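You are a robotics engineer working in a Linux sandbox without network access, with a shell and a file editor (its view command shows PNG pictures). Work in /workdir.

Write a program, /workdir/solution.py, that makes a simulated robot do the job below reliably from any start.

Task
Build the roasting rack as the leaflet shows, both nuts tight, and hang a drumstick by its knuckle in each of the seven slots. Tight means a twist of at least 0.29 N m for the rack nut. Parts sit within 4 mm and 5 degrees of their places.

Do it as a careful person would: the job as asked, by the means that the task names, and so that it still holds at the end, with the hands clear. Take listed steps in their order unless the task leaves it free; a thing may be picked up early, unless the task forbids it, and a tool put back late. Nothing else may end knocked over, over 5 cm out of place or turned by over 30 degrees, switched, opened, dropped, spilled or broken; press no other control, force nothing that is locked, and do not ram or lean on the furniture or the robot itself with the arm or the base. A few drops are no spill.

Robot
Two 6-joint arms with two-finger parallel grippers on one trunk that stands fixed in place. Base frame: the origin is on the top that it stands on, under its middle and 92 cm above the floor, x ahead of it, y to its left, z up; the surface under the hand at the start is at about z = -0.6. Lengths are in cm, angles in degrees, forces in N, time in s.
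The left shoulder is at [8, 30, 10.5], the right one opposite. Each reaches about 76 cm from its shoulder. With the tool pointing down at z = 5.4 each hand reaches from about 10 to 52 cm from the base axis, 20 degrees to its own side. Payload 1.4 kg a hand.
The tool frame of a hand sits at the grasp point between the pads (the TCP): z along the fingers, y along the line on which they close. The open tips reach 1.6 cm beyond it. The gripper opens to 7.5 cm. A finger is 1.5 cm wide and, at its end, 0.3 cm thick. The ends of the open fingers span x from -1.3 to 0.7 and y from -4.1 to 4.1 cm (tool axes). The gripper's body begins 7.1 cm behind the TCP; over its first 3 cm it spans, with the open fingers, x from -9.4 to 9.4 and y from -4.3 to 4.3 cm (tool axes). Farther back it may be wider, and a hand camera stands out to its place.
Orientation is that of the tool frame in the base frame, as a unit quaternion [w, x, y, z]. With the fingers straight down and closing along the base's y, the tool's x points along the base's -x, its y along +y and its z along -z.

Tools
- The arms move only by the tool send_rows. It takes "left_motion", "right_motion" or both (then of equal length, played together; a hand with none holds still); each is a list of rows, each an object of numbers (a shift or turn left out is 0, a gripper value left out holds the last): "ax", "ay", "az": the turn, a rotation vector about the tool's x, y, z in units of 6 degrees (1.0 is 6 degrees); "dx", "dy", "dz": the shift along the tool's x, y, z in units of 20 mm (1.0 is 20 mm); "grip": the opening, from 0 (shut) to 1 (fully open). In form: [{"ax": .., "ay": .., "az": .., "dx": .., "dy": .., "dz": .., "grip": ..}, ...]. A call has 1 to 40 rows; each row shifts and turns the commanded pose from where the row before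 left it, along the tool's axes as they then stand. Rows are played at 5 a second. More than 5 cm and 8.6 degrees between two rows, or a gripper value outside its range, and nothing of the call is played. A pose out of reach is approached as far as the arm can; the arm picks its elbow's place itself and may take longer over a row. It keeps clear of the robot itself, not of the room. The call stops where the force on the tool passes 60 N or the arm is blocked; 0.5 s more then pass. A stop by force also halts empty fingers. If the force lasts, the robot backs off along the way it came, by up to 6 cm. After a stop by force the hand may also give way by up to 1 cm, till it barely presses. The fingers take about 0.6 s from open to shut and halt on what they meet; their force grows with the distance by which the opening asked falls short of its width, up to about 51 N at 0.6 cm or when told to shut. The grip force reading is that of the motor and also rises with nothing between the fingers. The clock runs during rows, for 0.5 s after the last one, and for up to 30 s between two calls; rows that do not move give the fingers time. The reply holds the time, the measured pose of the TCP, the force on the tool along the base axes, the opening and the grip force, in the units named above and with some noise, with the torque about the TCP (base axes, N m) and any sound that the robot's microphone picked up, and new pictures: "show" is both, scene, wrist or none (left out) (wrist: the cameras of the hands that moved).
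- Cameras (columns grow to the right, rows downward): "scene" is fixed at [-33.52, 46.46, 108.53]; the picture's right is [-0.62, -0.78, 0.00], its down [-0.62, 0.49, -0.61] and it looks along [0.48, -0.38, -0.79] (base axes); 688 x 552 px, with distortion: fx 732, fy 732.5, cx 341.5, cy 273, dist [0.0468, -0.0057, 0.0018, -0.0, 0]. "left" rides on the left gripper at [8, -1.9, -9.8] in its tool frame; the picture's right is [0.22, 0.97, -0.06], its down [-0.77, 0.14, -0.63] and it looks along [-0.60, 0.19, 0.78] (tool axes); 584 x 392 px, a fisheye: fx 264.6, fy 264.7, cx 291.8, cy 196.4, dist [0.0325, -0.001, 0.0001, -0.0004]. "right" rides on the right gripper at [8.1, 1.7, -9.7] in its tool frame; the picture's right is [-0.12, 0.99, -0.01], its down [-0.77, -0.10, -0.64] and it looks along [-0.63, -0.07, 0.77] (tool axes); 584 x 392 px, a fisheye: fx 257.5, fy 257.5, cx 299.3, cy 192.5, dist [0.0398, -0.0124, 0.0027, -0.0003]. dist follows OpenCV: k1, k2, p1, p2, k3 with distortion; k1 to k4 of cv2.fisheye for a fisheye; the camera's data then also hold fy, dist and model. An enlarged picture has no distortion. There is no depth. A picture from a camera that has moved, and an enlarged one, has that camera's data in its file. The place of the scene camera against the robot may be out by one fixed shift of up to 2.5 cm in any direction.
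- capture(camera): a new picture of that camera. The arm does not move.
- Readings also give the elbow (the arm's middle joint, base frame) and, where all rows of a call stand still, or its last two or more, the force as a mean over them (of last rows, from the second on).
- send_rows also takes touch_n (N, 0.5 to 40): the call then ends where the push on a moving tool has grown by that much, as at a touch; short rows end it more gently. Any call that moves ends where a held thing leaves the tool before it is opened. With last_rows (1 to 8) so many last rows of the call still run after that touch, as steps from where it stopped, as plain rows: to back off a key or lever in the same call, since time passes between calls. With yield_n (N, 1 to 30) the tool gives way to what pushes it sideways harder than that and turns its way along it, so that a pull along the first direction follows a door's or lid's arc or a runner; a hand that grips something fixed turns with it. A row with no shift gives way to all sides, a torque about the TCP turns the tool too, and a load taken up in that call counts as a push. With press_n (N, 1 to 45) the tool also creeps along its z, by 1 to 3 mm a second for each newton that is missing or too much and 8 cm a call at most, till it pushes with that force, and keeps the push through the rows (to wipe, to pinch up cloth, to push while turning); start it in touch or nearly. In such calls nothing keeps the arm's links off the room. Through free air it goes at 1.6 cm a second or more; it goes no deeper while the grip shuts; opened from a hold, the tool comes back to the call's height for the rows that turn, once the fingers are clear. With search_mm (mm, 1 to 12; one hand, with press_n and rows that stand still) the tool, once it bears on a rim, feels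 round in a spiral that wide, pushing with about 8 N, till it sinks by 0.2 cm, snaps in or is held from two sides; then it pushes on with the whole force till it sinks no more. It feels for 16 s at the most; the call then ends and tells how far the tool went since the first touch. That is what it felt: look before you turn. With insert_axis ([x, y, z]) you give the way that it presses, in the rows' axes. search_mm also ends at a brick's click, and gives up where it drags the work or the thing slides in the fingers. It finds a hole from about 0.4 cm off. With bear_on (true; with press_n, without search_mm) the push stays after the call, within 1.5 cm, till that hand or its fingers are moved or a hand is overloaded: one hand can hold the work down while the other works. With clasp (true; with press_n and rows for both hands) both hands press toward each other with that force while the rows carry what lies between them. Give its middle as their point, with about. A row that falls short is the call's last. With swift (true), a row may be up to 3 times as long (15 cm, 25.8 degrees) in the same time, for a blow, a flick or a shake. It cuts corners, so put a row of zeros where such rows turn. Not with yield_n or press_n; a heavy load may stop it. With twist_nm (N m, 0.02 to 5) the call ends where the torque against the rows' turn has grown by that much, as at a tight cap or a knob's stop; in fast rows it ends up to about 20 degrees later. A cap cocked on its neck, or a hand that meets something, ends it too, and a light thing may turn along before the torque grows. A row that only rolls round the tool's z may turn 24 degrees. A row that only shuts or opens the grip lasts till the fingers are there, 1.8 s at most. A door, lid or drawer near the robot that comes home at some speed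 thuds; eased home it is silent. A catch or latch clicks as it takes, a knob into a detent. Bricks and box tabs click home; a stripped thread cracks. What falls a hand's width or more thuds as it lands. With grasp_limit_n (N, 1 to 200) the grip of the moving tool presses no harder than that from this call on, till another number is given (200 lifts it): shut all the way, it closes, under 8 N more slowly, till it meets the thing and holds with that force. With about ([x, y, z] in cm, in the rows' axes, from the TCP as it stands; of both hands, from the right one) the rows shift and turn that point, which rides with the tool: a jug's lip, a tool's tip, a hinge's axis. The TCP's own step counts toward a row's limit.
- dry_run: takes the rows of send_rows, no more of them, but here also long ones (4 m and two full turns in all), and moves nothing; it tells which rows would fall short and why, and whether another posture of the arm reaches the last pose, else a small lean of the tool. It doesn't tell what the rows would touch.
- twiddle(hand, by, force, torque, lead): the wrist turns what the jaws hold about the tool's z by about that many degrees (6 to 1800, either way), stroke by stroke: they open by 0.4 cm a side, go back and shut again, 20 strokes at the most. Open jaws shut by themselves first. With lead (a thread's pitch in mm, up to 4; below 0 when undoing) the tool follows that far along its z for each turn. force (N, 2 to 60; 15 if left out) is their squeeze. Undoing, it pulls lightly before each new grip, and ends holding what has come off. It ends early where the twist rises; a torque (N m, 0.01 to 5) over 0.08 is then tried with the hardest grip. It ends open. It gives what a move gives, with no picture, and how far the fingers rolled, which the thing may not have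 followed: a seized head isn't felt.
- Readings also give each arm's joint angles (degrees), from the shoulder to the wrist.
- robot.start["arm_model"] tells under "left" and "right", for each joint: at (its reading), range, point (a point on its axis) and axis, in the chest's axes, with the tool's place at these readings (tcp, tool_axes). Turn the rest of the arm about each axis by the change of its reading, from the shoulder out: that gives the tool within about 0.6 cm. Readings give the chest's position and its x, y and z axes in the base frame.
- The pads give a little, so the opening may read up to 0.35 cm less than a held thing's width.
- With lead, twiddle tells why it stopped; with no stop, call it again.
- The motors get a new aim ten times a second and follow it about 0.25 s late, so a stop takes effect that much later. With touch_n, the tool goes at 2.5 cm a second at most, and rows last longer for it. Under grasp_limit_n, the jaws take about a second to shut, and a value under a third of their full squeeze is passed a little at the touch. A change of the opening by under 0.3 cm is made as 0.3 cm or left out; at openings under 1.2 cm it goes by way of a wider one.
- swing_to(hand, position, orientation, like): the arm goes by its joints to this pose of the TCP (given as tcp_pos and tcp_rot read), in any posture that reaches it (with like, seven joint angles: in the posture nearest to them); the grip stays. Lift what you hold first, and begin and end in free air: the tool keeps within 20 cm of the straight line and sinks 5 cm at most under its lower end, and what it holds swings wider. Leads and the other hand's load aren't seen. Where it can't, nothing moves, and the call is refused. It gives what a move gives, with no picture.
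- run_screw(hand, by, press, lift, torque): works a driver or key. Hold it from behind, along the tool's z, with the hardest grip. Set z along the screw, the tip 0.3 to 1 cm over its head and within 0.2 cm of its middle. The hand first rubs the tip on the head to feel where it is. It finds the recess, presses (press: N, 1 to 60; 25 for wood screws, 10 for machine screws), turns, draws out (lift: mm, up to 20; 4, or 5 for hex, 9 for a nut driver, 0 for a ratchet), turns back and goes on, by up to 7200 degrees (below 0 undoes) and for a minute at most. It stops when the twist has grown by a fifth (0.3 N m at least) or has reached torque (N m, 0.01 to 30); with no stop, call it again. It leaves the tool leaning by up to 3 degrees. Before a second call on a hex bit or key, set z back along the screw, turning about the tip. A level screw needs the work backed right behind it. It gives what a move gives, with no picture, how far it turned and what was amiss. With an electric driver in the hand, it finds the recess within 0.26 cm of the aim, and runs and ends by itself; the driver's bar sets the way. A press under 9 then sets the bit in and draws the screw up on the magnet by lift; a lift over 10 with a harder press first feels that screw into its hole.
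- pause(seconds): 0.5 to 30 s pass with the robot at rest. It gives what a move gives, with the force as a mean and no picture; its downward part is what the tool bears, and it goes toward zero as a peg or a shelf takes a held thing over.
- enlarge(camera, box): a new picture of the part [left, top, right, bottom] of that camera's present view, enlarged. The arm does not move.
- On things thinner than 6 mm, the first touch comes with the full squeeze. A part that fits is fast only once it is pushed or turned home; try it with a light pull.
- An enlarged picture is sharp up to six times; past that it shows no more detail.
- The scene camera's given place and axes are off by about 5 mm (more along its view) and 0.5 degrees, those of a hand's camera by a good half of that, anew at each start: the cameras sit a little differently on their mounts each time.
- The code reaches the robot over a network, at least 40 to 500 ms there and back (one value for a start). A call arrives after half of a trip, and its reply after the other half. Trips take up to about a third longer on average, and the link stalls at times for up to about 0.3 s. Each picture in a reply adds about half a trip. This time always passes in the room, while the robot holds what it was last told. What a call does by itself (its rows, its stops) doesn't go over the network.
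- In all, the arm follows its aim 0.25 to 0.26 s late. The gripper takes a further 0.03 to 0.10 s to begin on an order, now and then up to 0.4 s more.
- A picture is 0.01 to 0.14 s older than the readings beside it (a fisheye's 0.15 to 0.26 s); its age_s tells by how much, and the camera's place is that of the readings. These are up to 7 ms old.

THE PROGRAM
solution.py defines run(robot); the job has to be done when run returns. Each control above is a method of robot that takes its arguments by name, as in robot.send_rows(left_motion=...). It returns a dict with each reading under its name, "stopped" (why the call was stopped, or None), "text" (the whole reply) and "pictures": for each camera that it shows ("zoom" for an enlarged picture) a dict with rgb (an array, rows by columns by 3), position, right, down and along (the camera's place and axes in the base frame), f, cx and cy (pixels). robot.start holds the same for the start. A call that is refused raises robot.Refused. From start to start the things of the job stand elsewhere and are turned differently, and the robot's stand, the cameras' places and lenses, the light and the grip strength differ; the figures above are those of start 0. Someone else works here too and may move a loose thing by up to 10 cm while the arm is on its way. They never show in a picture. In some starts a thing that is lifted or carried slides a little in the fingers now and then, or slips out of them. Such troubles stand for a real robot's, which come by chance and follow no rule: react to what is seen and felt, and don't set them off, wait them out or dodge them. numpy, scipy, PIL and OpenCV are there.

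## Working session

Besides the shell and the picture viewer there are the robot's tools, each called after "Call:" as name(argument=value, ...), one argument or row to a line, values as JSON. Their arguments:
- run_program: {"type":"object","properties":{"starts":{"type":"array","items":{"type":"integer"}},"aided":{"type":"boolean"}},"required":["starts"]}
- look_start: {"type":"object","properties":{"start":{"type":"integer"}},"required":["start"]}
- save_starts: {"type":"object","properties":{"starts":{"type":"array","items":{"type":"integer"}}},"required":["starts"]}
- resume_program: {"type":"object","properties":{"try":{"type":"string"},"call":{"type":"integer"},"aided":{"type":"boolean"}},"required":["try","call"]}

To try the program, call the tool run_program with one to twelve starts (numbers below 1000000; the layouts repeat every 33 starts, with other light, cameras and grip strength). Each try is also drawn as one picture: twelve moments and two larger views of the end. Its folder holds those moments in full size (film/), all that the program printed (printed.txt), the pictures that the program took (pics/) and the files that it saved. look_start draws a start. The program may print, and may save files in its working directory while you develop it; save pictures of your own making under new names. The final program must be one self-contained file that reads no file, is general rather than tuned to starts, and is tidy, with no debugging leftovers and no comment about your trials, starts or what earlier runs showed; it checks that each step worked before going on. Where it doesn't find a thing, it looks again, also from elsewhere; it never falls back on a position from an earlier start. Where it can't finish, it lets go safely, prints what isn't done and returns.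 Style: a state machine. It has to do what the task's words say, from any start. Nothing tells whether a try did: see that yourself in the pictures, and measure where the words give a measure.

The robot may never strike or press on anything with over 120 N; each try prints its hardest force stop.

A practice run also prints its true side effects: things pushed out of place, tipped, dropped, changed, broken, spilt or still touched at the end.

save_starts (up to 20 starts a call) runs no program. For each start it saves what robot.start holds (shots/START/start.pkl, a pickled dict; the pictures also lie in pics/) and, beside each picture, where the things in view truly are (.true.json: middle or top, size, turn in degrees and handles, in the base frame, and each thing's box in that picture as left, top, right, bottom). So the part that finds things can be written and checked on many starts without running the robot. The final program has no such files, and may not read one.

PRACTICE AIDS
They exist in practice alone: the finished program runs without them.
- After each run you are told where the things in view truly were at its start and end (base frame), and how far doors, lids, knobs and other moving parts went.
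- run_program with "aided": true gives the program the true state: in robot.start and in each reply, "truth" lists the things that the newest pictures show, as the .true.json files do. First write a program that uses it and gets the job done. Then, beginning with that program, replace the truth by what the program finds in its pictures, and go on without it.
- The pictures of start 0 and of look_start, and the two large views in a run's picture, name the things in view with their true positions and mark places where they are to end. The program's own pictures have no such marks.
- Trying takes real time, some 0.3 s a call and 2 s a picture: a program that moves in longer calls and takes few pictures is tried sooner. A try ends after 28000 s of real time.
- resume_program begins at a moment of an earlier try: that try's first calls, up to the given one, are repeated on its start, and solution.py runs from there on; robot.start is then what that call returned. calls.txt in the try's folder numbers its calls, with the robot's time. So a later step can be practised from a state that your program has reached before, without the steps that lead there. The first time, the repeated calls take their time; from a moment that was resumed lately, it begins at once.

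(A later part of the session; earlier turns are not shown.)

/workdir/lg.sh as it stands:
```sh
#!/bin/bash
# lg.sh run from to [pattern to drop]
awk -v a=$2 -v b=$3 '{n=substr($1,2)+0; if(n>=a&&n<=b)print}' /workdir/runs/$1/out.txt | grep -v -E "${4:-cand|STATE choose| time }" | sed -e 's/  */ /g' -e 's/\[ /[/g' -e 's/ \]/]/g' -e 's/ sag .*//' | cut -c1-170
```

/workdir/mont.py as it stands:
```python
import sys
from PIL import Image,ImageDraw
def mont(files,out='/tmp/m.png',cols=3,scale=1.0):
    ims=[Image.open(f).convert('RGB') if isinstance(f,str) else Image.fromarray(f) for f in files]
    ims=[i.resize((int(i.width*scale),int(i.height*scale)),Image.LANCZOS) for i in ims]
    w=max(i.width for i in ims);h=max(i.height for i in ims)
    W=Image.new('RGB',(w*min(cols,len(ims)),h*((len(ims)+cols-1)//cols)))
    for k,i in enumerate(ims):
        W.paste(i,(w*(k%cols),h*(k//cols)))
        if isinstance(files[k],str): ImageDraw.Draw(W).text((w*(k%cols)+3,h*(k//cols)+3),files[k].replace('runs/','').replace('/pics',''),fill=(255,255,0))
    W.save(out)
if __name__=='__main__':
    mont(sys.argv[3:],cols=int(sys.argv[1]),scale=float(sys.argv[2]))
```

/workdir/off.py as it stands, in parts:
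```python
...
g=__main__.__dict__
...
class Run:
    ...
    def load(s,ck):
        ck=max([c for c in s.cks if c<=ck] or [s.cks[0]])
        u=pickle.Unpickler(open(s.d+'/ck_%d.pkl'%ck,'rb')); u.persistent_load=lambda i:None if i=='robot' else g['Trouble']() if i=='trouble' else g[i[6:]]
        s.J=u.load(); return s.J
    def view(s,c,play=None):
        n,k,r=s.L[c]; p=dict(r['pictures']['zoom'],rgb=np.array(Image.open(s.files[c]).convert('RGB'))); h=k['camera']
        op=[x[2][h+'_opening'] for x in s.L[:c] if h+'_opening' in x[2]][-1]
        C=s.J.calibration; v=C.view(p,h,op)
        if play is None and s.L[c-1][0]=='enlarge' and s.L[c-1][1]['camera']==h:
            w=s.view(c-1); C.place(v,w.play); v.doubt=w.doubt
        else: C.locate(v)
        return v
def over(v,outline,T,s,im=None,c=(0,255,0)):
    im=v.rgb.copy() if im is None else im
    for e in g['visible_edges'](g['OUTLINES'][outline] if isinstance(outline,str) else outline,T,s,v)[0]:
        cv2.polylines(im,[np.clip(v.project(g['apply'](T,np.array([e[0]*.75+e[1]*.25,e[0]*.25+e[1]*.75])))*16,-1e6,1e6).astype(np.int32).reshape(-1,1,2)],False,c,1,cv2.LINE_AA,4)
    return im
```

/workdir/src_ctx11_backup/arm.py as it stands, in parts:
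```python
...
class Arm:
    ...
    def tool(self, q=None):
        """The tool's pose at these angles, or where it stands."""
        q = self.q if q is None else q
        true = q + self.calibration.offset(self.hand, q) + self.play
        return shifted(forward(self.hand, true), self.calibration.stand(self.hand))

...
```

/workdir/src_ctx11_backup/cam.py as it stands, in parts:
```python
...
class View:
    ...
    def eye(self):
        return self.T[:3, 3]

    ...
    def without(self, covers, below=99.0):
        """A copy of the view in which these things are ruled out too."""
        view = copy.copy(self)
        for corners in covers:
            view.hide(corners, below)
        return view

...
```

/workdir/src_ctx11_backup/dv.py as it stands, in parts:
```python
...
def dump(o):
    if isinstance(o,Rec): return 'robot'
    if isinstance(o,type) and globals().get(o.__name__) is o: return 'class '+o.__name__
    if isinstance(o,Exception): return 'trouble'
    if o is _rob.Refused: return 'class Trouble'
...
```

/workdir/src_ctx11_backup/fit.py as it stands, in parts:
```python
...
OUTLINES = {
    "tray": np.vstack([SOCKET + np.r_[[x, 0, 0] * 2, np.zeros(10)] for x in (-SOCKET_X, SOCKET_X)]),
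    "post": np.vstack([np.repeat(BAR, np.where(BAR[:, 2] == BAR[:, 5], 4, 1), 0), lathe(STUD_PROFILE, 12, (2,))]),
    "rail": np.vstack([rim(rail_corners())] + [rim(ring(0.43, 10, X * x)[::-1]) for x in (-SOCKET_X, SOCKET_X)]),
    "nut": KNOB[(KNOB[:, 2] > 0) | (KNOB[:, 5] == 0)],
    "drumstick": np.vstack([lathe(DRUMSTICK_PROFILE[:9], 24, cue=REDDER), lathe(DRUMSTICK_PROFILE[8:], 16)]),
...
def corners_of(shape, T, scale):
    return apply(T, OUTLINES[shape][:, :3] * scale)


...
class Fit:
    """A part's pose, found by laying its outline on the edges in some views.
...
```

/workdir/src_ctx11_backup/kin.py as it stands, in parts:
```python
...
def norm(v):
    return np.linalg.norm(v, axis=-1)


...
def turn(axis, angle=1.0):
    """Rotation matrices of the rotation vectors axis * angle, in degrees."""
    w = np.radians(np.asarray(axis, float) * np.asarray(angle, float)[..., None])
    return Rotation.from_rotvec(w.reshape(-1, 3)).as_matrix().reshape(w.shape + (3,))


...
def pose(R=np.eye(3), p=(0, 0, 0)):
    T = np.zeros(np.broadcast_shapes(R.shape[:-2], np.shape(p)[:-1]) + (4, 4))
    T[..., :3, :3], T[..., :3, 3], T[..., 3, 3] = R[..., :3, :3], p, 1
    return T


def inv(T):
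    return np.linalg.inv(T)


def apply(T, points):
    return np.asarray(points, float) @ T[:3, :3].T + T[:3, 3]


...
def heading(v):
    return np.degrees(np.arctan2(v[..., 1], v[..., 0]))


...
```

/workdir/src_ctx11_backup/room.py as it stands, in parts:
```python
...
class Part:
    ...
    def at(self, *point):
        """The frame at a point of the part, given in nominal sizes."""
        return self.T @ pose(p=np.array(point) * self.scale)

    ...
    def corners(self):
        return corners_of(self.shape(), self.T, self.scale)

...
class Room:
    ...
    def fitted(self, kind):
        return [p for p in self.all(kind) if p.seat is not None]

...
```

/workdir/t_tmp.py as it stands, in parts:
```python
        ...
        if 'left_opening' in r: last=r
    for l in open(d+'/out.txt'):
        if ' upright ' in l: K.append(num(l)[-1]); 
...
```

```bash
cd /workdir && cat > tru.py <<'E'
# true end offsets: nuts a,b (x,y), then drumstick middles
import numpy as np,sys
np.set_printoptions(precision=2,suppress=True,linewidth=200)
def show(name,d):
    d=np.array(d,float).reshape(-1,2); a,b=d[:2]
    if a[1]<b[1]: a,b=b,a
    L=np.linalg.norm(b-a); s=L/24.2; ex=(b-a)/L; ey=np.array([-ex[1],ex[0]]); r=(d[2:]-(a+b)/2)@np.c_[ex,ey]
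    r=r[np.lexsort((r[:,0],r[:,1]>0))]
    nom=np.array([(5.8*(k-1.5),-1.9) for k in range(4)]+[(5.8*(k-1),1.9) for k in range(3)])*s
    print(name,'s %.2f'%s,'out',(r-nom)[:,1]*np.sign(nom[:,1]),'along',(r-nom)[:,0])
if __name__=='__main__':
  for l in sys.stdin:
    v=l.replace(',',' ').split()
    if v: show(v[0],v[1:])
E
python tru.py <<'E'
134 16.8 -3.7 19.2 -27.2 15.9 -12.2 16.7 -17.8 19.2 -9.6 15.3 -7.4 19.9 -15.2 17.2 -23.9 20.4 -20.9
136 23.3 -15.6 26.1 8.0 23.2 -0.6 27.3 1.7 23.7 5.0 26.8 -4.0 22.3 -6.3 21.7 -11.9 25.5 -9.5
109 25.1 7.6 25.0 -14.7 26.7 1.8 24.0 -0.9 23.5 4.6 26.7 -3.5 23.4 -11.6 23.2 -6.2 26.7 -8.9
113 29.3 -23.0 24.9 0.6 28.9 -10.9 24.0 -3.0 28.0 -5.2 25.9 -14.3 26.9 -19.9 24.8 -8.7 29.9 -16.5
120 23.9 4.2 30.1 -19.2 24.4 -5.1 27.3 -1.5 23.2 0.4 30.2 -12.7 28.9 -7.1 26.0 -10.7 27.4 -16.3
125 22.0 -9.1 25.9 -32.1 20.7 -12.8 25.6 -20.4 24.7 -14.3 21.5 -18.3 22.5 -23.7 23.3 -29.2 26.7 -25.8
127 23.3 -14.1 22.0 10.4 24.3 4.1 20.2 6.8 20.6 1.0 24.4 -1.8 24.8 -7.7 21.2 -10.8 20.9 -4.9
131 23.0 -20.0 20.0 -45.0 23.9 -26.6 20.7 -22.6 23.5 -32.6 20.0 -29.3 19.4 -35.2 18.6 -41.4 22.7 -38.7
115 19.6 -30.4 21.4 -4.4 18.0 -26.7 22.3 -17.7 22.9 -11.3 18.6 -14.2 18.1 -20.4 22.0 -23.8 19.4 -8.0
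E
```

```text
134 s 0.98 out [ 0.01 -0.1  -0.32 -0.2  -0.07  0.06 -0.02] along [ 0.21 -0.62 -0.63 -0.17 -0.04 -0.06  0.  ]
136 s 0.98 out [ 0.16  0.    0.22  0.16  0.07  0.24 -0.4 ] along [-0.08 -0.15 -0.08 -0.15 -0.07 -0.05 -0.13]
109 s 0.92 out [-0.16 -0.69  0.09 -0.14 -0.12 -0.1  -0.08] along [-0.13  0.03 -0.01  0.04 -0.01 -0.06 -0.  ]
113 s 0.99 out [-0.34 -0.08 -0.14 -0.09  0.1  -0.06 -0.1 ] along [ 0.   -0.   -0.05 -0.11  0.02  0.03 -0.03]
120 s 1.00 out [-0.25 -0.   -0.11 -0.03 -0.07  0.04 -0.14] along [ 0.09 -0.08 -0.06 -0.09  0.08  0.1   0.04]
125 s 0.96 out [ 0.07  0.2   0.12  0.25 -0.04 -0.17  0.01] along [ 0.15  0.12  0.02 -0.02 -0.49  0.08 -0.  ]
127 s 1.01 out [ 0.06 -0.03 -0.02 -0.    0.04 -0.18 -0.09] along [ 0.05 -0.01  0.01  0.04  0.03  0.04  0.08]
131 s 1.04 out [-0.   -0.11 -0.21 -0.16 -0.3   0.02 -0.05] along [-0.68  0.02 -0.09  0.13 -0.11 -0.14 -0.02]
115 s 1.08 out [-0.3   0.07  0.14 -0.19 -0.07 -0.23 -0.11] along [ 0.07  0.06  0.04  0.08 -0.    0.17  0.03]
```

```bash
cd /workdir; cat > tl.py <<'E'
import sys,re
from off import *
g['show']=lambda *a:None
def final(name,pic=False):
    R=Run(name); J=R.load(10**6); s=J.scale
    lines=open(R.d+'/out.txt').read().split('\n')
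    c0=[int(l[1:l.index(']')]) for l in lines if 'STATE check' in l][-1]
    views=[R.view(c) for c in [c for c in R.calls if c>c0][:8]]
    out=[];ims=[v.rgb.copy() for v in views]
    for part in sorted(J.room.fitted('drumstick'),key=lambda p:p.seat[::-1]):
        covers=[corners_of(p.kind,p.T,s*np.array([1.1,1.1,1])) for p in J.room.fitted('drumstick') if p is not part]+[J.rail.corners()]
        ws=[v.without(covers,J.rail.T[2,3]-.1) for v in views]
        f=Fit(OUTLINES['drumstick'],ws,pose(np.eye(3),part.T[:3,3]),s,pose(J.rail.T,part.at(0,0,.62)[:3,3]),(.1,.1,.05,4,4,0))
        B=inv(pose(turn(Z,heading(J.rail.T[:3,0])),J.rail.T[:3,3])); T=B@f.T; nom=np.array([part.seat[0],1.9*part.seat[1]])*s; sg=np.array([1,part.seat[1]])
        out.append(np.r_[(T[:2,3]-nom)*sg,(apply(T,Z*-4.55*s)[:2]-nom)*sg,-np.degrees(T[:2,2])*sg,f.support])
        for w,im in zip(ws,ims): over(w,'drumstick',f.T,s,im)
    if pic: mont(ims[1::2],cols=2,scale=1)
    return np.array(out)
if __name__=='__main__':
  for n in sys.argv[1:]:
    o=final(n,len(sys.argv)==2); print(n[-3:],'out',o[:,3],'along',o[:,2],'\n    kn ',o[:,1],'sup',o[:,6])
E
export OMP_NUM_THREADS=1; (python tl.py 038_start{134,136,109,113,120} > /tmp/a.txt & python tl.py 038_start{125,127,131,115} > /tmp/b.txt; wait); cat /tmp/a.txt /tmp/b.txt; python tl.py 038_start134 >/dev/null
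```

```text
134 out [ 0.11 -0.   -0.22 -0.15 -0.08  0.12 -0.04] along [ 0.1  -0.59 -0.59 -0.11 -0.1  -0.08  0.07] 
    kn  [ 0.09 -0.02 -0.25 -0.19 -0.1   0.09 -0.02] sup [0.79 0.73 0.81 0.73 0.8  0.8  0.81]
136 out [ 0.25  0.02  0.18  0.08 -0.01  0.35 -0.28] along [-0.   -0.02 -0.01  0.   -0.05 -0.1   0.03] 
    kn  [ 0.15 -0.09  0.18  0.06  0.1   0.29 -0.21] sup [0.79 0.82 0.67 0.74 0.73 0.76 0.71]
109 out [-0.21 -0.69  0.05 -0.13  0.05  0.15  0.01] along [-0.07  0.01 -0.09 -0.11 -0.06 -0.17 -0.15] 
    kn  [-0.15 -0.37  0.02 -0.17 -0.01  0.04 -0.04] sup [0.77 0.82 0.69 0.83 0.74 0.78 0.83]
113 out [-0.27 -0.03 -0.05 -0.15  0.04 -0.03 -0.09] along [-0.07  0.01 -0.08 -0.1  -0.17  0.01  0.01] 
    kn  [-0.22 -0.17  0.01 -0.16  0.1  -0.01 -0.07] sup [0.77 0.75 0.72 0.71 0.79 0.78 0.69]
120 out [-0.19  0.04 -0.16 -0.07 -0.11  0.12  0.02] along [-0.04 -0.16 -0.12 -0.08 -0.18 -0.02  0.01] 
    kn  [-0.19  0.01 -0.09  0.   -0.12  0.08 -0.01] sup [0.63 0.76 0.67 0.8  0.77 0.68 0.74]
125 out [ 0.13  0.28  0.19  0.25 -0.09 -0.18 -0.06] along [-0.01  0.01 -0.03 -0.08 -0.57  0.02  0.01] 
    kn  [ 0.09  0.24  0.13  0.15 -0.08 -0.15 -0.04] sup [0.7  0.66 0.7  0.64 0.73 0.77 0.78]
127 out [ 0.09  0.04  0.    0.1   0.08 -0.09 -0.05] along [ 0.02 -0.04  0.07  0.06 -0.05 -0.01  0.02] 
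    kn  [ 0.14  0.07  0.1   0.1   0.15 -0.2  -0.11] sup [0.8  0.72 0.69 0.8  0.71 0.76 0.73]
131 out [-0.16 -0.23 -0.2  -0.17 -0.19  0.02 -0.14] along [-0.62  0.   -0.08  0.07 -0.01 -0.1   0.06] 
    kn  [-0.18 -0.25 -0.18 -0.19 -0.19  0.1  -0.06] sup [0.7  0.68 0.73 0.71 0.76 0.7  0.8 ]
115 out [-0.33  0.05  0.13 -0.21 -0.08 -0.18 -0.14] along [ 0.04 -0.03  0.01  0.01 -0.11  0.02  0.01] 
    kn  [-0.23  0.11  0.07 -0.25 -0.06 -0.17 -0.15] sup [0.7  0.66 0.58 0.73 0.77 0.75 0.7 ]
```

View /tmp/m.png

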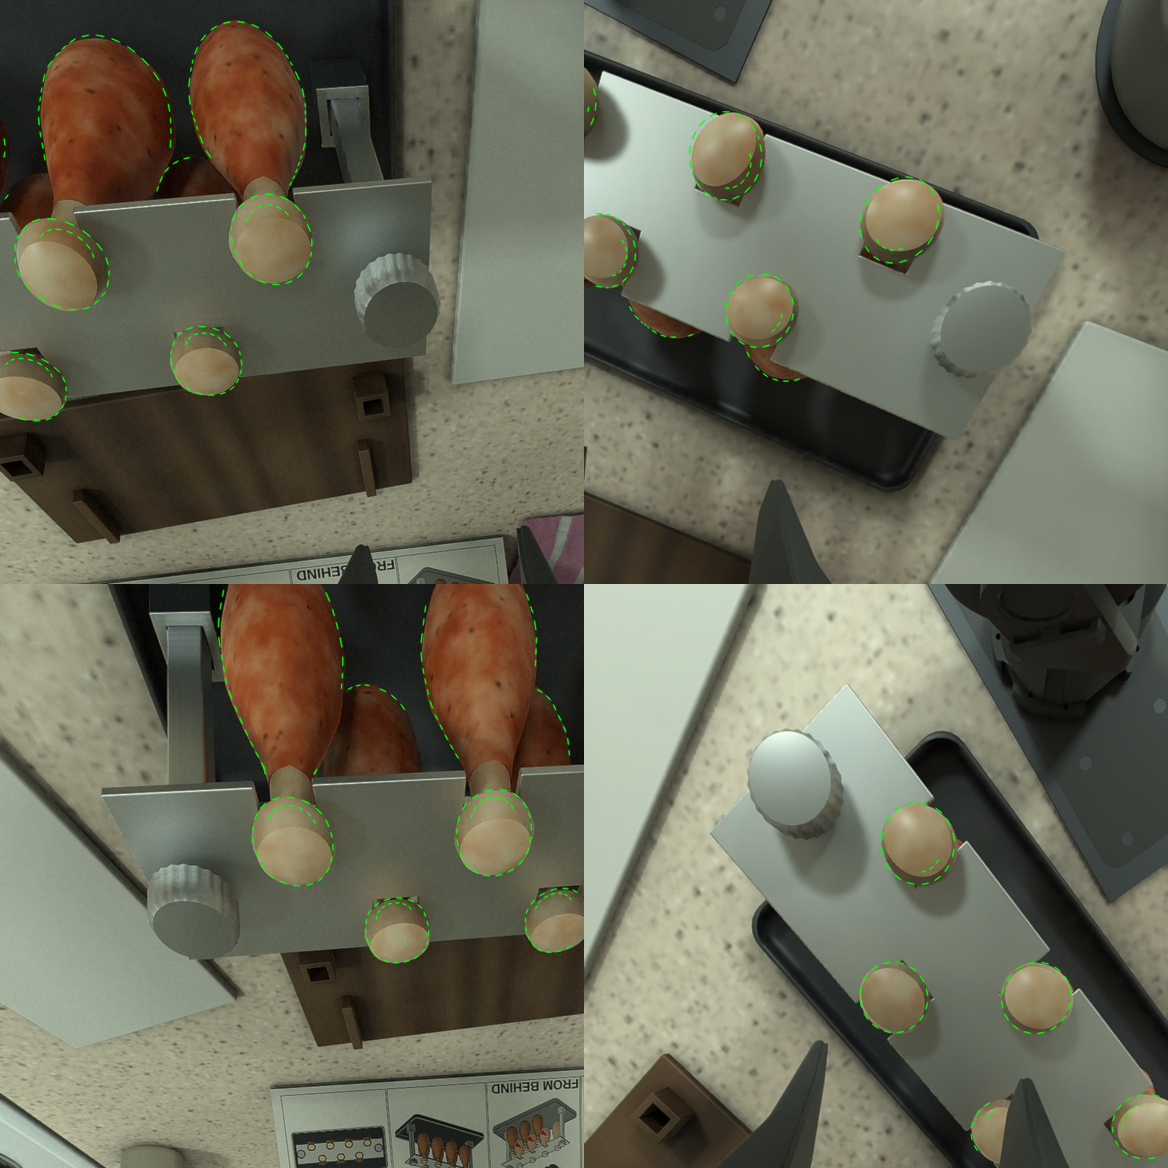

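```bash
cd /workdir && cat > tl2.py <<'E'
from tl import *
def nums(t): return [float(x) for x in re.findall(r'-?\d+\.?\d*',t)]
D={}
for n in sys.argv[2:]:
    try: o=final(n)
    except Exception as e: print(n,e); continue
    R=Run(n); J=R.load(10**6); seats=sorted([p.seat for p in J.room.fitted('drumstick')],key=lambda s:s[::-1])
    rel={}
    for l in open(R.d+'/out.txt'):
        if '] upright' in l: up=nums(l)
        if '] held' in l: held=nums(l)
        if '] hung' in l:
            h=nums(l); c=int(held[0]); k=R.L[c][1]; hand=k.get('camera') or ('left' if 'left_motion' in k else 'right')
            r=[x[2] for x in R.L[:c+1] if hand+'_tcp_rot' in x[2]][-1]; arm=J.arms[hand=='right']; arm.reply=r; T=inv(J.rail.T)@arm.tool()
            rel[(round(h[1],1),int(h[2]))]=dict(call=c,hand=hand,at=held[-3:],hung=h[-3:],tilt=up[3],straight=up[1],yaw=heading(T[:3,1]),open=held[1]-2.24*J.scale,force=r[hand+'_finger_force'],R=T[:3,:3])
    for s,row in zip(seats,o):
        D[n,s]=dict(rel.get((round(s[0],1),s[1]),{}),o=row)
pickle.dump(D,open(sys.argv[1],'wb'))
E
export OMP_NUM_THREADS=1; (python tl2.py /tmp/A.pkl 038_start{134,136,109,113,120,125,127,131,115} 035_start{83,98} > /tmp/a.txt & python tl2.py /tmp/B.pkl 037_start{100,102,103,104,105,123,128,130} 035_start{84,86,99} > /tmp/b.txt; wait); cat /tmp/a.txt /tmp/b.txt; cat > /tmp/t.py <<'E'
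import pickle,numpy as np
np.set_printoptions(precision=2,suppress=True,linewidth=200)
D={**pickle.load(open('/tmp/A.pkl','rb')),**pickle.load(open('/tmp/B.pkl','rb'))}
O=np.array([d['o'] for d in D.values()]); print(len(O)); print('mean',O.mean(0)); print('sd',O.std(0))
print('tilt',np.histogram(np.hypot(O[:,4],O[:,5]),[0,1,2,3,4,5,6,7,8,20])[0])
print('mid',np.histogram(np.hypot(O[:,2],O[:,3]),[0,.1,.2,.25,.3,.35,.4,.5,2])[0]); print('kn',np.histogram(np.hypot(O[:,0],O[:,1]),[0,.1,.2,.25,.3,.35,.4,.5,2])[0])
for (n,s),d in D.items():
    o=d['o']
    if np.hypot(*o[4:6])>2.5 or np.hypot(*o[2:4])>.36: print(n[:3],n[9:],'%.1f %d'%s,d.get('call'),o,'at',d.get('at'),'tilt',d.get('tilt'),'lean %.0f yaw %.0f op %.2f F %.1f'%(d['straight'],d['yaw'],d['open'],d['force']))
at=np.array([d['at'] for d in D.values() if 'at' in d]); print(at.mean(0),at.std(0), np.histogram(abs(at[:,0]),[0,.05,.1,.15,.2,1])[0])
E
python /tmp/t.py
```

```text
038_start134 name 'corners_of' is not defined
038_start136 name 'corners_of' is not defined
038_start109 name 'corners_of' is not defined
038_start113 name 'corners_of' is not defined
038_start120 name 'corners_of' is not defined
038_start125 name 'corners_of' is not defined
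038_start127 name 'corners_of' is not defined
038_start131 name 'corners_of' is not defined
038_start115 name 'corners_of' is not defined
035_start83 name 'corners_of' is not defined
035_start98 name 'corners_of' is not defined
037_start100 name 'corners_of' is not defined
037_start102 name 'corners_of' is not defined
037_start103 name 'corners_of' is not defined
037_start104 name 'corners_of' is not defined
037_start105 name 'corners_of' is not defined
037_start123 name 'corners_of' is not defined
037_start128 name 'corners_of' is not defined
037_start130 name 'corners_of' is not defined
035_start84 name 'corners_of' is not defined
035_start86 name 'corners_of' is not defined
035_start99 name 'corners_of' is not defined
0
mean nan
sd nan/tmp/t.py:4: RuntimeWarning: Mean of empty slice.
  O=np.array([d['o'] for d in D.values()]); print(len(O)); print('mean',O.mean(0)); print('sd',O.std(0))
numpy/_core/_methods.py:144: RuntimeWarning: invalid value encountered in scalar divide
  ret = ret.dtype.type(ret / rcount)
numpy/_core/_methods.py:222: RuntimeWarning: Degrees of freedom <= 0 for slice
  ret = _var(a, axis=axis, dtype=dtype, out=out, ddof=ddof,
numpy/_core/_methods.py:180: RuntimeWarning: invalid value encountered in divide
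  arrmean = um.true_divide(arrmean, div, out=arrmean,
numpy/_core/_methods.py:214: RuntimeWarning: invalid value encountered in scalar divide
  ret = ret.dtype.type(ret / rcount)
Traceback (most recent call last):
  File "/tmp/t.py", line 5, in <module>
    print('tilt',np.histogram(np.hypot(O[:,4],O[:,5]),[0,1,2,3,4,5,6,7,8,20])[0])
                                       ~^^^^^
IndexError: too many indices for array: array is 1-dimensional, but 2 were indexed
```

```bash
cd /workdir && sed -i "1s/.*/exec(open('tl.py').read().split(\"if __name__\")[0])/" tl2.py; export OMP_NUM_THREADS=1; (python tl2.py /tmp/A.pkl 038_start{134,136,109,113,120,125,127,131,115} 035_start{83,98} > /tmp/a.txt & python tl2.py /tmp/B.pkl 037_start{100,102,103,104,105,123,128,130} 035_start{84,86,99} > /tmp/b.txt; wait); cat /tmp/a.txt /tmp/b.txt | head -5; python /tmp/t.py 2>&1 | tail -40
```

```text
152
mean [-0.02 -0.04 -0.05 -0.04 -0.4   0.04  0.72]
sd [0.06 0.16 0.15 0.2  1.45 1.18 0.14]
tilt [82 47  9  4  3  5  0  2  0]
mid [43 59 15 12  3  4  4 12]
kn [52 63 19 10  1  5  1  1]
038 134 -2.9 -1 842 [-0.15 -0.02 -0.59 -0.   -5.7   0.29  0.73] at [-0.06, -1.72, 0.77] tilt -0.01 lean 13 yaw -135 op -0.00 F 6.5
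038 134 2.9 -1 878 [-0.15 -0.25 -0.59 -0.22 -5.69  0.44  0.81] at [0.07, -1.8, 0.87] tilt -0.04 lean 36 yaw -165 op 0.04 F 4.2
038 136 0.0 1 1317 [ 0.    0.29 -0.1   0.35 -1.38  0.72  0.76] at [0.04, 1.85, 0.27] tilt -0.14 lean 41 yaw -180 op -0.22 F 6.2
038 109 -2.9 -1 784 [ 0.01 -0.37  0.01 -0.69  0.07 -4.46  0.82] at [-0.11, -1.8, 0.95] tilt -0.02 lean 16 yaw 165 op 0.01 F 4.0
038 125 -5.8 1 941 [-0.2  -0.08 -0.57 -0.09 -4.88 -0.13  0.73] at [-0.06, 1.7, 0.82] tilt 0.11 lean 37 yaw 135 op 0.01 F 4.9
038 131 -8.7 -1 832 [-0.18 -0.18 -0.62 -0.16 -5.27  0.29  0.7 ] at [-0.03, -1.85, 0.98] tilt -0.02 lean 40 yaw 120 op 0.01 F 5.0
Traceback (most recent call last):
  File "/tmp/t.py", line 9, in <module>
    if np.hypot(*o[4:6])>2.5 or np.hypot(*o[2:4])>.36: print(n[:3],n[9:],'%.1f %d'%s,d.get('call'),o,'at',d.get('at'),'tilt',d.get('tilt'),'lean %.0f yaw %.0f op %.2f F %.1f'%(d['straight'],d['yaw'],d['open'],d['force']))
                                                                                                                                                                                ~^^^^^^^^^^^^
KeyError: 'straight'
```

```bash
cd /workdir && sed -i "s/(d\['straight'\],d\['yaw'\],d\['open'\],d\['force'\])/tuple(d.get(k,0) for k in ('straight','yaw','open','force'))/" /tmp/t.py; python /tmp/t.py 2>&1 | tail -n +13; ./lg.sh 038_start136 1235 1336 'cand|STATE choose| time |fit[0-9]* (rail|nut)|seen nut' | cut -c1-150
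```

```text
035 83 -2.9 -1 None [-0.03 -0.34 -0.06 -0.75 -0.39 -5.38  0.79] at None tilt None lean 0 yaw 0 op 0.00 F 0.0
035 98 0.0 1 1237 [-0.04 -0.28  0.09 -0.47  1.6  -2.28  0.63] at [0.21, 2.08, 0.46] tilt -0.02 lean 22 yaw -179 op -0.07 F 5.7
037 100 -5.8 1 1079 [ 0.07  0.17 -0.22  0.13 -3.89 -0.57  0.61] at [0.1, 1.73, 0.86] tilt 0.14 lean 12 yaw -165 op -0.03 F 6.4
037 103 -8.7 -1 821 [-0.21 -0.57 -0.65 -0.24 -5.6   4.25  0.1 ] at [0.07, -1.77, 1.06] tilt -0.08 lean 10 yaw 164 op -0.01 F 4.8
037 103 -2.9 -1 848 [-0.22 -0.32 -0.79 -0.07 -7.33  3.18  0.12] at [-0.02, -1.64, 1.21] tilt -0.04 lean 16 yaw 164 op 0.07 F 2.6
037 103 2.9 -1 898 [-0.16  0.18 -0.37  0.1  -2.62 -0.99  0.11] at [-0.07, -1.77, 1.16] tilt 0.03 lean 17 yaw -151 op 0.07 F 3.7
037 103 8.7 -1 1006 [-0.26  0.34 -0.27  0.45 -0.1   1.44  0.09] at [0.01, -1.77, 0.96] tilt 0.01 lean 38 yaw 179 op 0.03 F 6.6
037 103 5.8 1 1078 [-0.08  0.13 -0.41  0.33 -4.2   2.57  0.12] at [0.03, 2.03, 0.38] tilt -0.05 lean 21 yaw 179 op 0.03 F 2.5
037 104 -5.8 1 932 [-0.06  0.04 -0.25 -0.1  -2.46 -1.9   0.82] at [0.0, 1.76, 0.43] tilt -0.02 lean -22 yaw 0 op 0.01 F 5.2
037 105 -8.7 -1 976 [-0.12 -0.38 -0.31 -0.53 -2.54 -2.    0.78] at [0.07, -1.87, 0.96] tilt -0.11 lean 12 yaw -135 op -0.03 F 6.0
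037 105 8.7 -1 938 [ 0.03 -0.38  0.01 -0.8  -0.16 -5.49  0.89] at [-0.02, -1.53, 1.04] tilt 0.12 lean 5 yaw -165 op -0.02 F 5.0
037 105 0.0 1 1087 [-0.02 -0.2  -0.19 -0.34 -2.26 -1.82  0.69] at [-0.07, 1.73, 0.86] tilt -0.08 lean 43 yaw 163 op -0.03 F 5.8
037 128 0.0 1 935 [-0.    0.23  0.04  0.41  0.55  2.32  0.74] at [0.07, 1.73, 1.07] tilt -0.04 lean 39 yaw -180 op 0.02 F 6.3
035 86 -5.8 1 1065 [ 0.17  0.02  0.44 -0.02  3.38 -0.53  0.92] at [0.03, 2.04, 1.42] tilt -0.27 lean 41 yaw -180 op -0.08 F 6.8
035 86 5.8 1 1143 [0.04 0.39 0.07 0.46 0.35 0.85 0.79] at [0.08, 2.02, 0.46] tilt -0.27 lean 41 yaw -180 op -0.08 F 2.7
[ 0.02 -0.21  0.9 ] [0.07 1.78 0.31] [77 40 27  5  2]
[1236] fit199 knuckle [23. -6.17 13.83] d [-0.01 -0.03 -0.03] [-0.35 0.11 -0.] sup 0.91 0.56 192 LLLLL
[1236] seen drumstick (2.9, -1) [2.9 -1.99 0.05]
[1236] fit200 knuckle [23.93 -0.54 13.86] d [-0. -0.02 -0.02] [0.13 0.34 -0.] sup 0.95 0.58 192 LLLLL
[1236] seen drumstick (-2.9, -1) [-2.93 -1.71 0.05]
[1236] fit201 knuckle [24.33 5.15 13.85] d [0.08 0. -0.16] [-0.05 0.49 0.] sup 0.84 0.50 184 LLLLL
[1236] seen drumstick (-8.7, -1) [-8.74 -1.97 0.05]
[1236] fit202 knuckle [26.39 -9.46 13.84] d [-0. -0.06 -0.04] [0.14 0.19 0.] sup 0.90 0.53 184 LLLLL
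[1236] seen drumstick (5.8, 1) [5.84 1.83 -0.08]
[1236] fit203 knuckle [27.96 1.83 13.88] d [0.03 0. -0.06] [0.04 -0.03 -0.] sup 0.95 0.58 184 LLLLL
[1236] seen drumstick (-5.8, 1) [-5.81 2.1 -0.08]
[1236] fit204 knuckle [22.49 -11.85 13.81] d [0. -0.05 0.01] [0.1 0.13 -0.] sup 0.87 0.52 184 LLLLL
[1236] seen drumstick (8.7, -1) [8.72 -1.84 0.04]
[1236] fit205 knuckle [27.51 -3.85 13.83] d [0.09 -0.04 -0.12] [-0.19 0.39 -0.] sup 0.95 0.58 164 LLLLL
[1247] fit206 knuckle [27.51 -3.85 13.83] d [0. -0. -0.] [-0.01 0.25 0.] sup 0.89 0.54 200 LLLLL
[1247] seen drumstick (0.0, 1) [0.02 2.31 -0.13]
[1247] STATE reseat_drumstick
[1247] fetch knuckle [27.51 -3.85 13.83] left 0.46 z [0.64 -0.07 -0.77]
[1252] fit207 knuckle [27.2 -3.89 14.16] d [-0.28 -0.03 0.33] [-0.61 3.23 1.13] sup 0.95 0.47 42 -
[1258] miss [-0.08 -0.04 -0.08] [0. 0.3 0.1]
[1277] open -2.19 31.40
[1277] TROUBLE reseat_drumstick the fingers have missed the knuckle
[1277] STATE recover
[1279] STATE check
[1293] fit211 knuckle [22.89 -6.16 13.83] d [-0.06 0.1 0.01] [-0.11 0.27 0.] sup 0.81 0.50 170 LLLLL
[1293] seen drumstick (2.9, -1) [2.81 -2.06 0.03]
[1293] fit212 knuckle [23.83 -0.59 13.87] d [-0.06 0.03 0.01] [-0.03 0.05 0.] sup 0.97 0.60 200 LLLLL
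[1293] seen drumstick (-2.9, -1) [-2.96 -1.78 0.04]
[1293] fit213 knuckle [24.24 5.1 13.89] d [-0.07 0.03 0.03] [-0.05 0.06 -0.] sup 0.79 0.47 144 LLLLL
[1293] seen drumstick (-8.7, -1) [-8.77 -2.04 0.05]
[1293] fit214 knuckle [26.27 -9.46 13.85] d [-0.06 0.09 0.] [0.05 0.27 -0.] sup 0.79 0.47 184 LLLLL
[1293] seen drumstick (5.8, 1) [5.75 1.75 -0.09]
[1293] fit215 knuckle [27.82 1.8 13.93] d [-0.11 0.05 0.05] [0.09 0.12 0.] sup 0.95 0.57 184 LLLLL
[1293] seen drumstick (-5.8, 1) [-5.85 1.98 -0.05]
[1293] fit216 knuckle [22.39 -11.83 13.84] d [-0.04 0.1 0.03] [-0.09 0.09 0.] sup 0.78 0.47 156 LLLLL
[1293] seen drumstick (8.7, -1) [8.63 -1.89 0.05]
[1293] fit217 knuckle [28.24 -4. 13.86] d [1.09 -0.01 -0.3] [-0.79 1.27 -0.] sup 0.89 0.53 162 LLLLL
[1303] fit218 knuckle [28.25 -3.99 13.81] d [0.01 0.01 -0.06] [-0.11 0.01 -0.] sup 0.81 0.47 200 LLLLL
[1303] seen drumstick (0.0, 1) [-0.03 3.1 -0.2]
[1303] STATE reseat_drumstick
[1303] fetch knuckle [28.25 -3.99 13.81] left 0.46 z [0.64 -0.08 -0.77]
[1308] fit219 knuckle [27.94 -4.01 14.17] d [-0.31 -0.02 0.37] [0.02 -0.07 0.09] sup 0.95 0.55 44 -
[1312] miss [0.02 0.03 0.1] [0.4 -1.5 -0.5]
[1313] open -0.15 1.60
[1317] fit220 knuckle [27. -3.91 14.22] d [0.05 -0. 0.04] [-0.01 0.53 0.02] sup 0.94 0.50 32 --
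[1317] held 1.97 0.40 tip 0.44 [-0.09 0. 1.68] at [0.04 1.85 0.27]
[1322] fit221 knuckle [27.5 -3.85 13.97] d [0.49 0.02 0.02] [-0.11 0.85 -0.] sup 0.85 0.33 40 -
[1322] hung (0.0, 1) [-0.08 2.33 -0.]
[1322] STATE check
[1335] fit225 knuckle [22.88 -6.18 13.83] d [-0.03 -0.11 -0.] [-0.04 0.01 0.] sup 0.89 0.55 190 LLLLL
[1335] seen drumstick (2.9, -1) [2.92 -2.09 0.02]
[1335] fit226 knuckle [23.84 -0.55 13.83] d [-0.01 -0.05 -0.04] [0.26 -0.01 0.] sup 0.93 0.59 192 LLLLL
[1335] seen drumstick (-2.9, -1) [-2.9 -1.78 0.]
[1335] fit227 knuckle [24.24 5.12 13.84] d [-0.01 -0.06 -0.04] [-0.04 0.25 0.] sup 0.88 0.50 184 LLLLL
[1335] seen drumstick (-8.7, -1) [-8.71 -2.05 0.03]
[1335] fit228 knuckle [26.23 -9.46 13.86] d [-0.06 -0.09 0.01] [0.03 -0.01 -0.] sup 0.92 0.56 200 LLLLL
[1335] seen drumstick (5.8, 1) [5.85 1.71 -0.09]
[1335] fit229 knuckle [27.81 1.82 13.9] d [-0.01 -0.06 -0.03] [0.04 0.26 -0.] sup 0.91 0.56 184 LLLLL
[1335] seen drumstick (-5.8, 1) [-5.79 1.97 -0.06]
[1335] fit230 knuckle [22.36 -11.85 13.8] d [-0.05 -0.1 -0.04] [-0.32 0.1 0.] sup 0.87 0.51 200 LLLLL
[1335] seen drumstick (8.7, -1) [8.74 -1.94 -0.02]
[1335] fit231 knuckle [27.39 -3.85 13.85] d [-0.13 -0.08 -0.12] [-0.12 0.07 -0.] sup 0.93 0.59 182 LLLLL
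[1335] seen drumstick (0.0, 1) [0.02 2.21 -0.12]
[1335] STATE finish
```

```bash
cd /workdir && ./lg.sh 038_start136 405 460 'cand|STATE choose| time |fast' | cut -c1-150; echo; ./lg.sh 038_start127 445 490 'cand|STATE choose| time |fast' | cut -c1-150; echo; ./lg.sh 038_start125 118 175 'cand|STATE choose| time |fast' | cut -c1-150
```

```text
[408] STATE check
[421] fit45 rail [25.19 -3.55 13.88] d [-0.04 0. -0.01] [-0.28 -0.36 -0.02] sup 0.91 0.60 859 LLLLLLLL
[421] fit46 nut [23.98 -15.38 13.94] d [0.04 0.14 -0.01] [0. 0. 0.] sup 0.76 0.40 217 LLLLL
[421] seen nut 12.10 [12.15 0.16 0.01]
[421] STATE fit_nut
[421] stroke -140 -310 0.26 [0.34 0. -0.94 -7.89 0. 1.74]
[426] fit47 nut [24.06 -15.41 13.98] d [0.08 -0.04 0.04] [-0. 0. -0.] sup 0.49 0.27 84 LL
[426] TROUBLE fit_nut the nut is not where it was
[426] STATE recover
[426] STATE check
[439] fit48 rail [25.19 -3.54 13.88] d [-0. 0.01 -0.01] [-0.02 -0.21 -0.] sup 0.91 0.61 826 LLLLLLLL
[439] fit49 nut [23.98 -15.37 13.95] d [-0. 0. 0.01] [0. 0. -0.] sup 0.77 0.40 208 LLLLL
[439] seen nut 12.10 [12.15 0.15 0.02]
[439] STATE fit_nut
[439] stroke -140 -300 0.34 [0.34 0. -0.94 -7.89 0. 1.74]
[444] fit50 nut [23.95 -15.36 13.98] d [-0.03 0. 0.02] [0. 0. -0.] sup 0.68 0.42 82 LL
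[453] braced [-0.02 0.13 -0.12] [0.2 0.8 4.5]
[457] fit51 nut [23.98 -15.51 13.94] d [0.03 -0.14 -0.03] [-0. -0. -0.] sup 0.88 0.47 88 LL

[458] fit47 rail [22.64 -1.6 14.33] d [0.01 -0.02 -0.] [-0.01 -0.09 -0.07] sup 0.91 0.61 838 LLLLLLLL
[458] fit48 nut [23.53 -13.84 14.35] d [0.11 0.16 -0.04] [0. -0. 0.] sup 0.81 0.45 192 LLLLL
[458] seen nut 12.10 [12.14 0.03 0.02]
[458] STATE fit_nut
[458] fetch nut [38.27 -6.47 0.81] left 2.28 z [0.07 -0.25 -0.97]
[462] fit49 nut [38.13 -6.56 0.81] d [-0.14 -0.09 -0.] [0. -0. -0.] sup 0.20 0.10 41 L
[462] TROUBLE fit_nut the nut is not where it was
[462] STATE recover
[462] STATE search
[472] adopt nut [46.36 -0.62 0.81] [-0. 0. 1.] 0.60 0.88
[472] STATE fit_nut
[472] fetch nut [46.36 -0.62 0.81] left 2.35 z [0.24 -0.24 -0.94]
[477] fit50 nut [46.33 -0.56 0.85] d [-0.04 0.06 0.04] [-0. -0. -0.] sup 0.97 0.53 40 L
[482] miss [0.22 0.04 0.16] [-3.6 2.9 -1.3]
[483] open -0.10 23.20
[484] stroke -240 -410 0.34 [-0.3 0.17 -0.94 8.02 -0.4 1.74]
[490] fit51 nut [21.64 10.18 17.56] d [0.06 0. -0.02] [0.05 0.54 -0.02] sup 0.90 0.56 112 LLLL
[490] fit52 rail [22.62 -1.63 14.36] d [-0.01 -0.02 -0.] [-0.15 0.14 -0.06] sup 0.80 0.51 260 LLLL
[490] fit53 stud [22.23 10.62 0.35] d [0.09 0.05 -0.02] [-0. 0. -0.] sup 0.85 0.51 82 LL
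[490] fit54 stud [22.23 10.61 0.35] d [-0.01 -0.01 -0.] [0. 0. 0.] sup 0.95 0.56 42 L

[118] fit10 standing post [22.91 -8.61 0.41] d [0.01 0.01 0.03] [0.02 0.07 -0.36] sup 0.82 0.53 96 L
[118] STATE lay_rail
[118] fetch rail [47. -17.29 2.11] right 0.97 z [0.51 0.13 -0.85]
[122] fit11 rail [46.7 -17.3 1.87] d [-0.3 -0.01 -0.24] [0.01 -0. 0.04] sup 0.86 0.47 179 -
[124] fit12 rail [46.99 -17.34 2.2] d [0.29 -0.04 0.33] [-0.32 0.42 -0.55] sup 0.83 0.49 155 L
[128] miss [-0.05 -0.02 -0.04] [-1.2 -0.3 0.3]
[129] open -0.02 52.60
[132] TROUBLE lay_rail stopped in row 6 (right hand): the held thing left the tool; the commanded pose is now the measured one
[132] STATE recover
[134] STATE search
[147] adopt rail [46.45 -17.52 2.17] [-0.03 -0.01 1.] 0.58 0.92
[147] STATE lay_rail
[147] fetch rail [46.45 -17.52 2.17] right 1.08 z [0.36 0.09 -0.93]
[152] fit13 rail [46.45 -17.48 2.12] d [0. 0.04 -0.05] [-0.04 0.02 0.13] sup 0.93 0.58 179 L
[154] fit14 rail [46.06 -17.27 2.05] d [-0.39 0.2 -0.07] [0. 0.04 0.01] sup 0.86 0.49 160 -
[160] miss [0.03 -0.02 -0.08] [-2.3 -2.1 -0.6]
[161] open -0.06 52.70
[165] fit15 rail [25.35 -19.84 17.25] d [-0.12 0.02 0.2] [0.16 2.42 0.27] sup 0.86 0.51 294 LL
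[165] fit16 frame [25.16 -20. 0.] d [-0. -0.02 0.] [-0. 0. -0.12] sup 0.75 0.45 420 LL
[172] fit17 frame [25.15 -20.02 -0.] d [-0.01 -0.01 -0.] [-0. 0. 0.11] sup 0.78 0.47 277 LL
[172] above [-0.04 0. 0.34 -0.03 0. 0.38]
[174] below [-0.2 -0.13 -0.45 -0.23 -0.14 -0.68] [-0.6 0.2 -2.1]
[175] pushed [0.02 -0. -0.84 0.03 -0. -0.81] [0.1 0.4 0.8]
```

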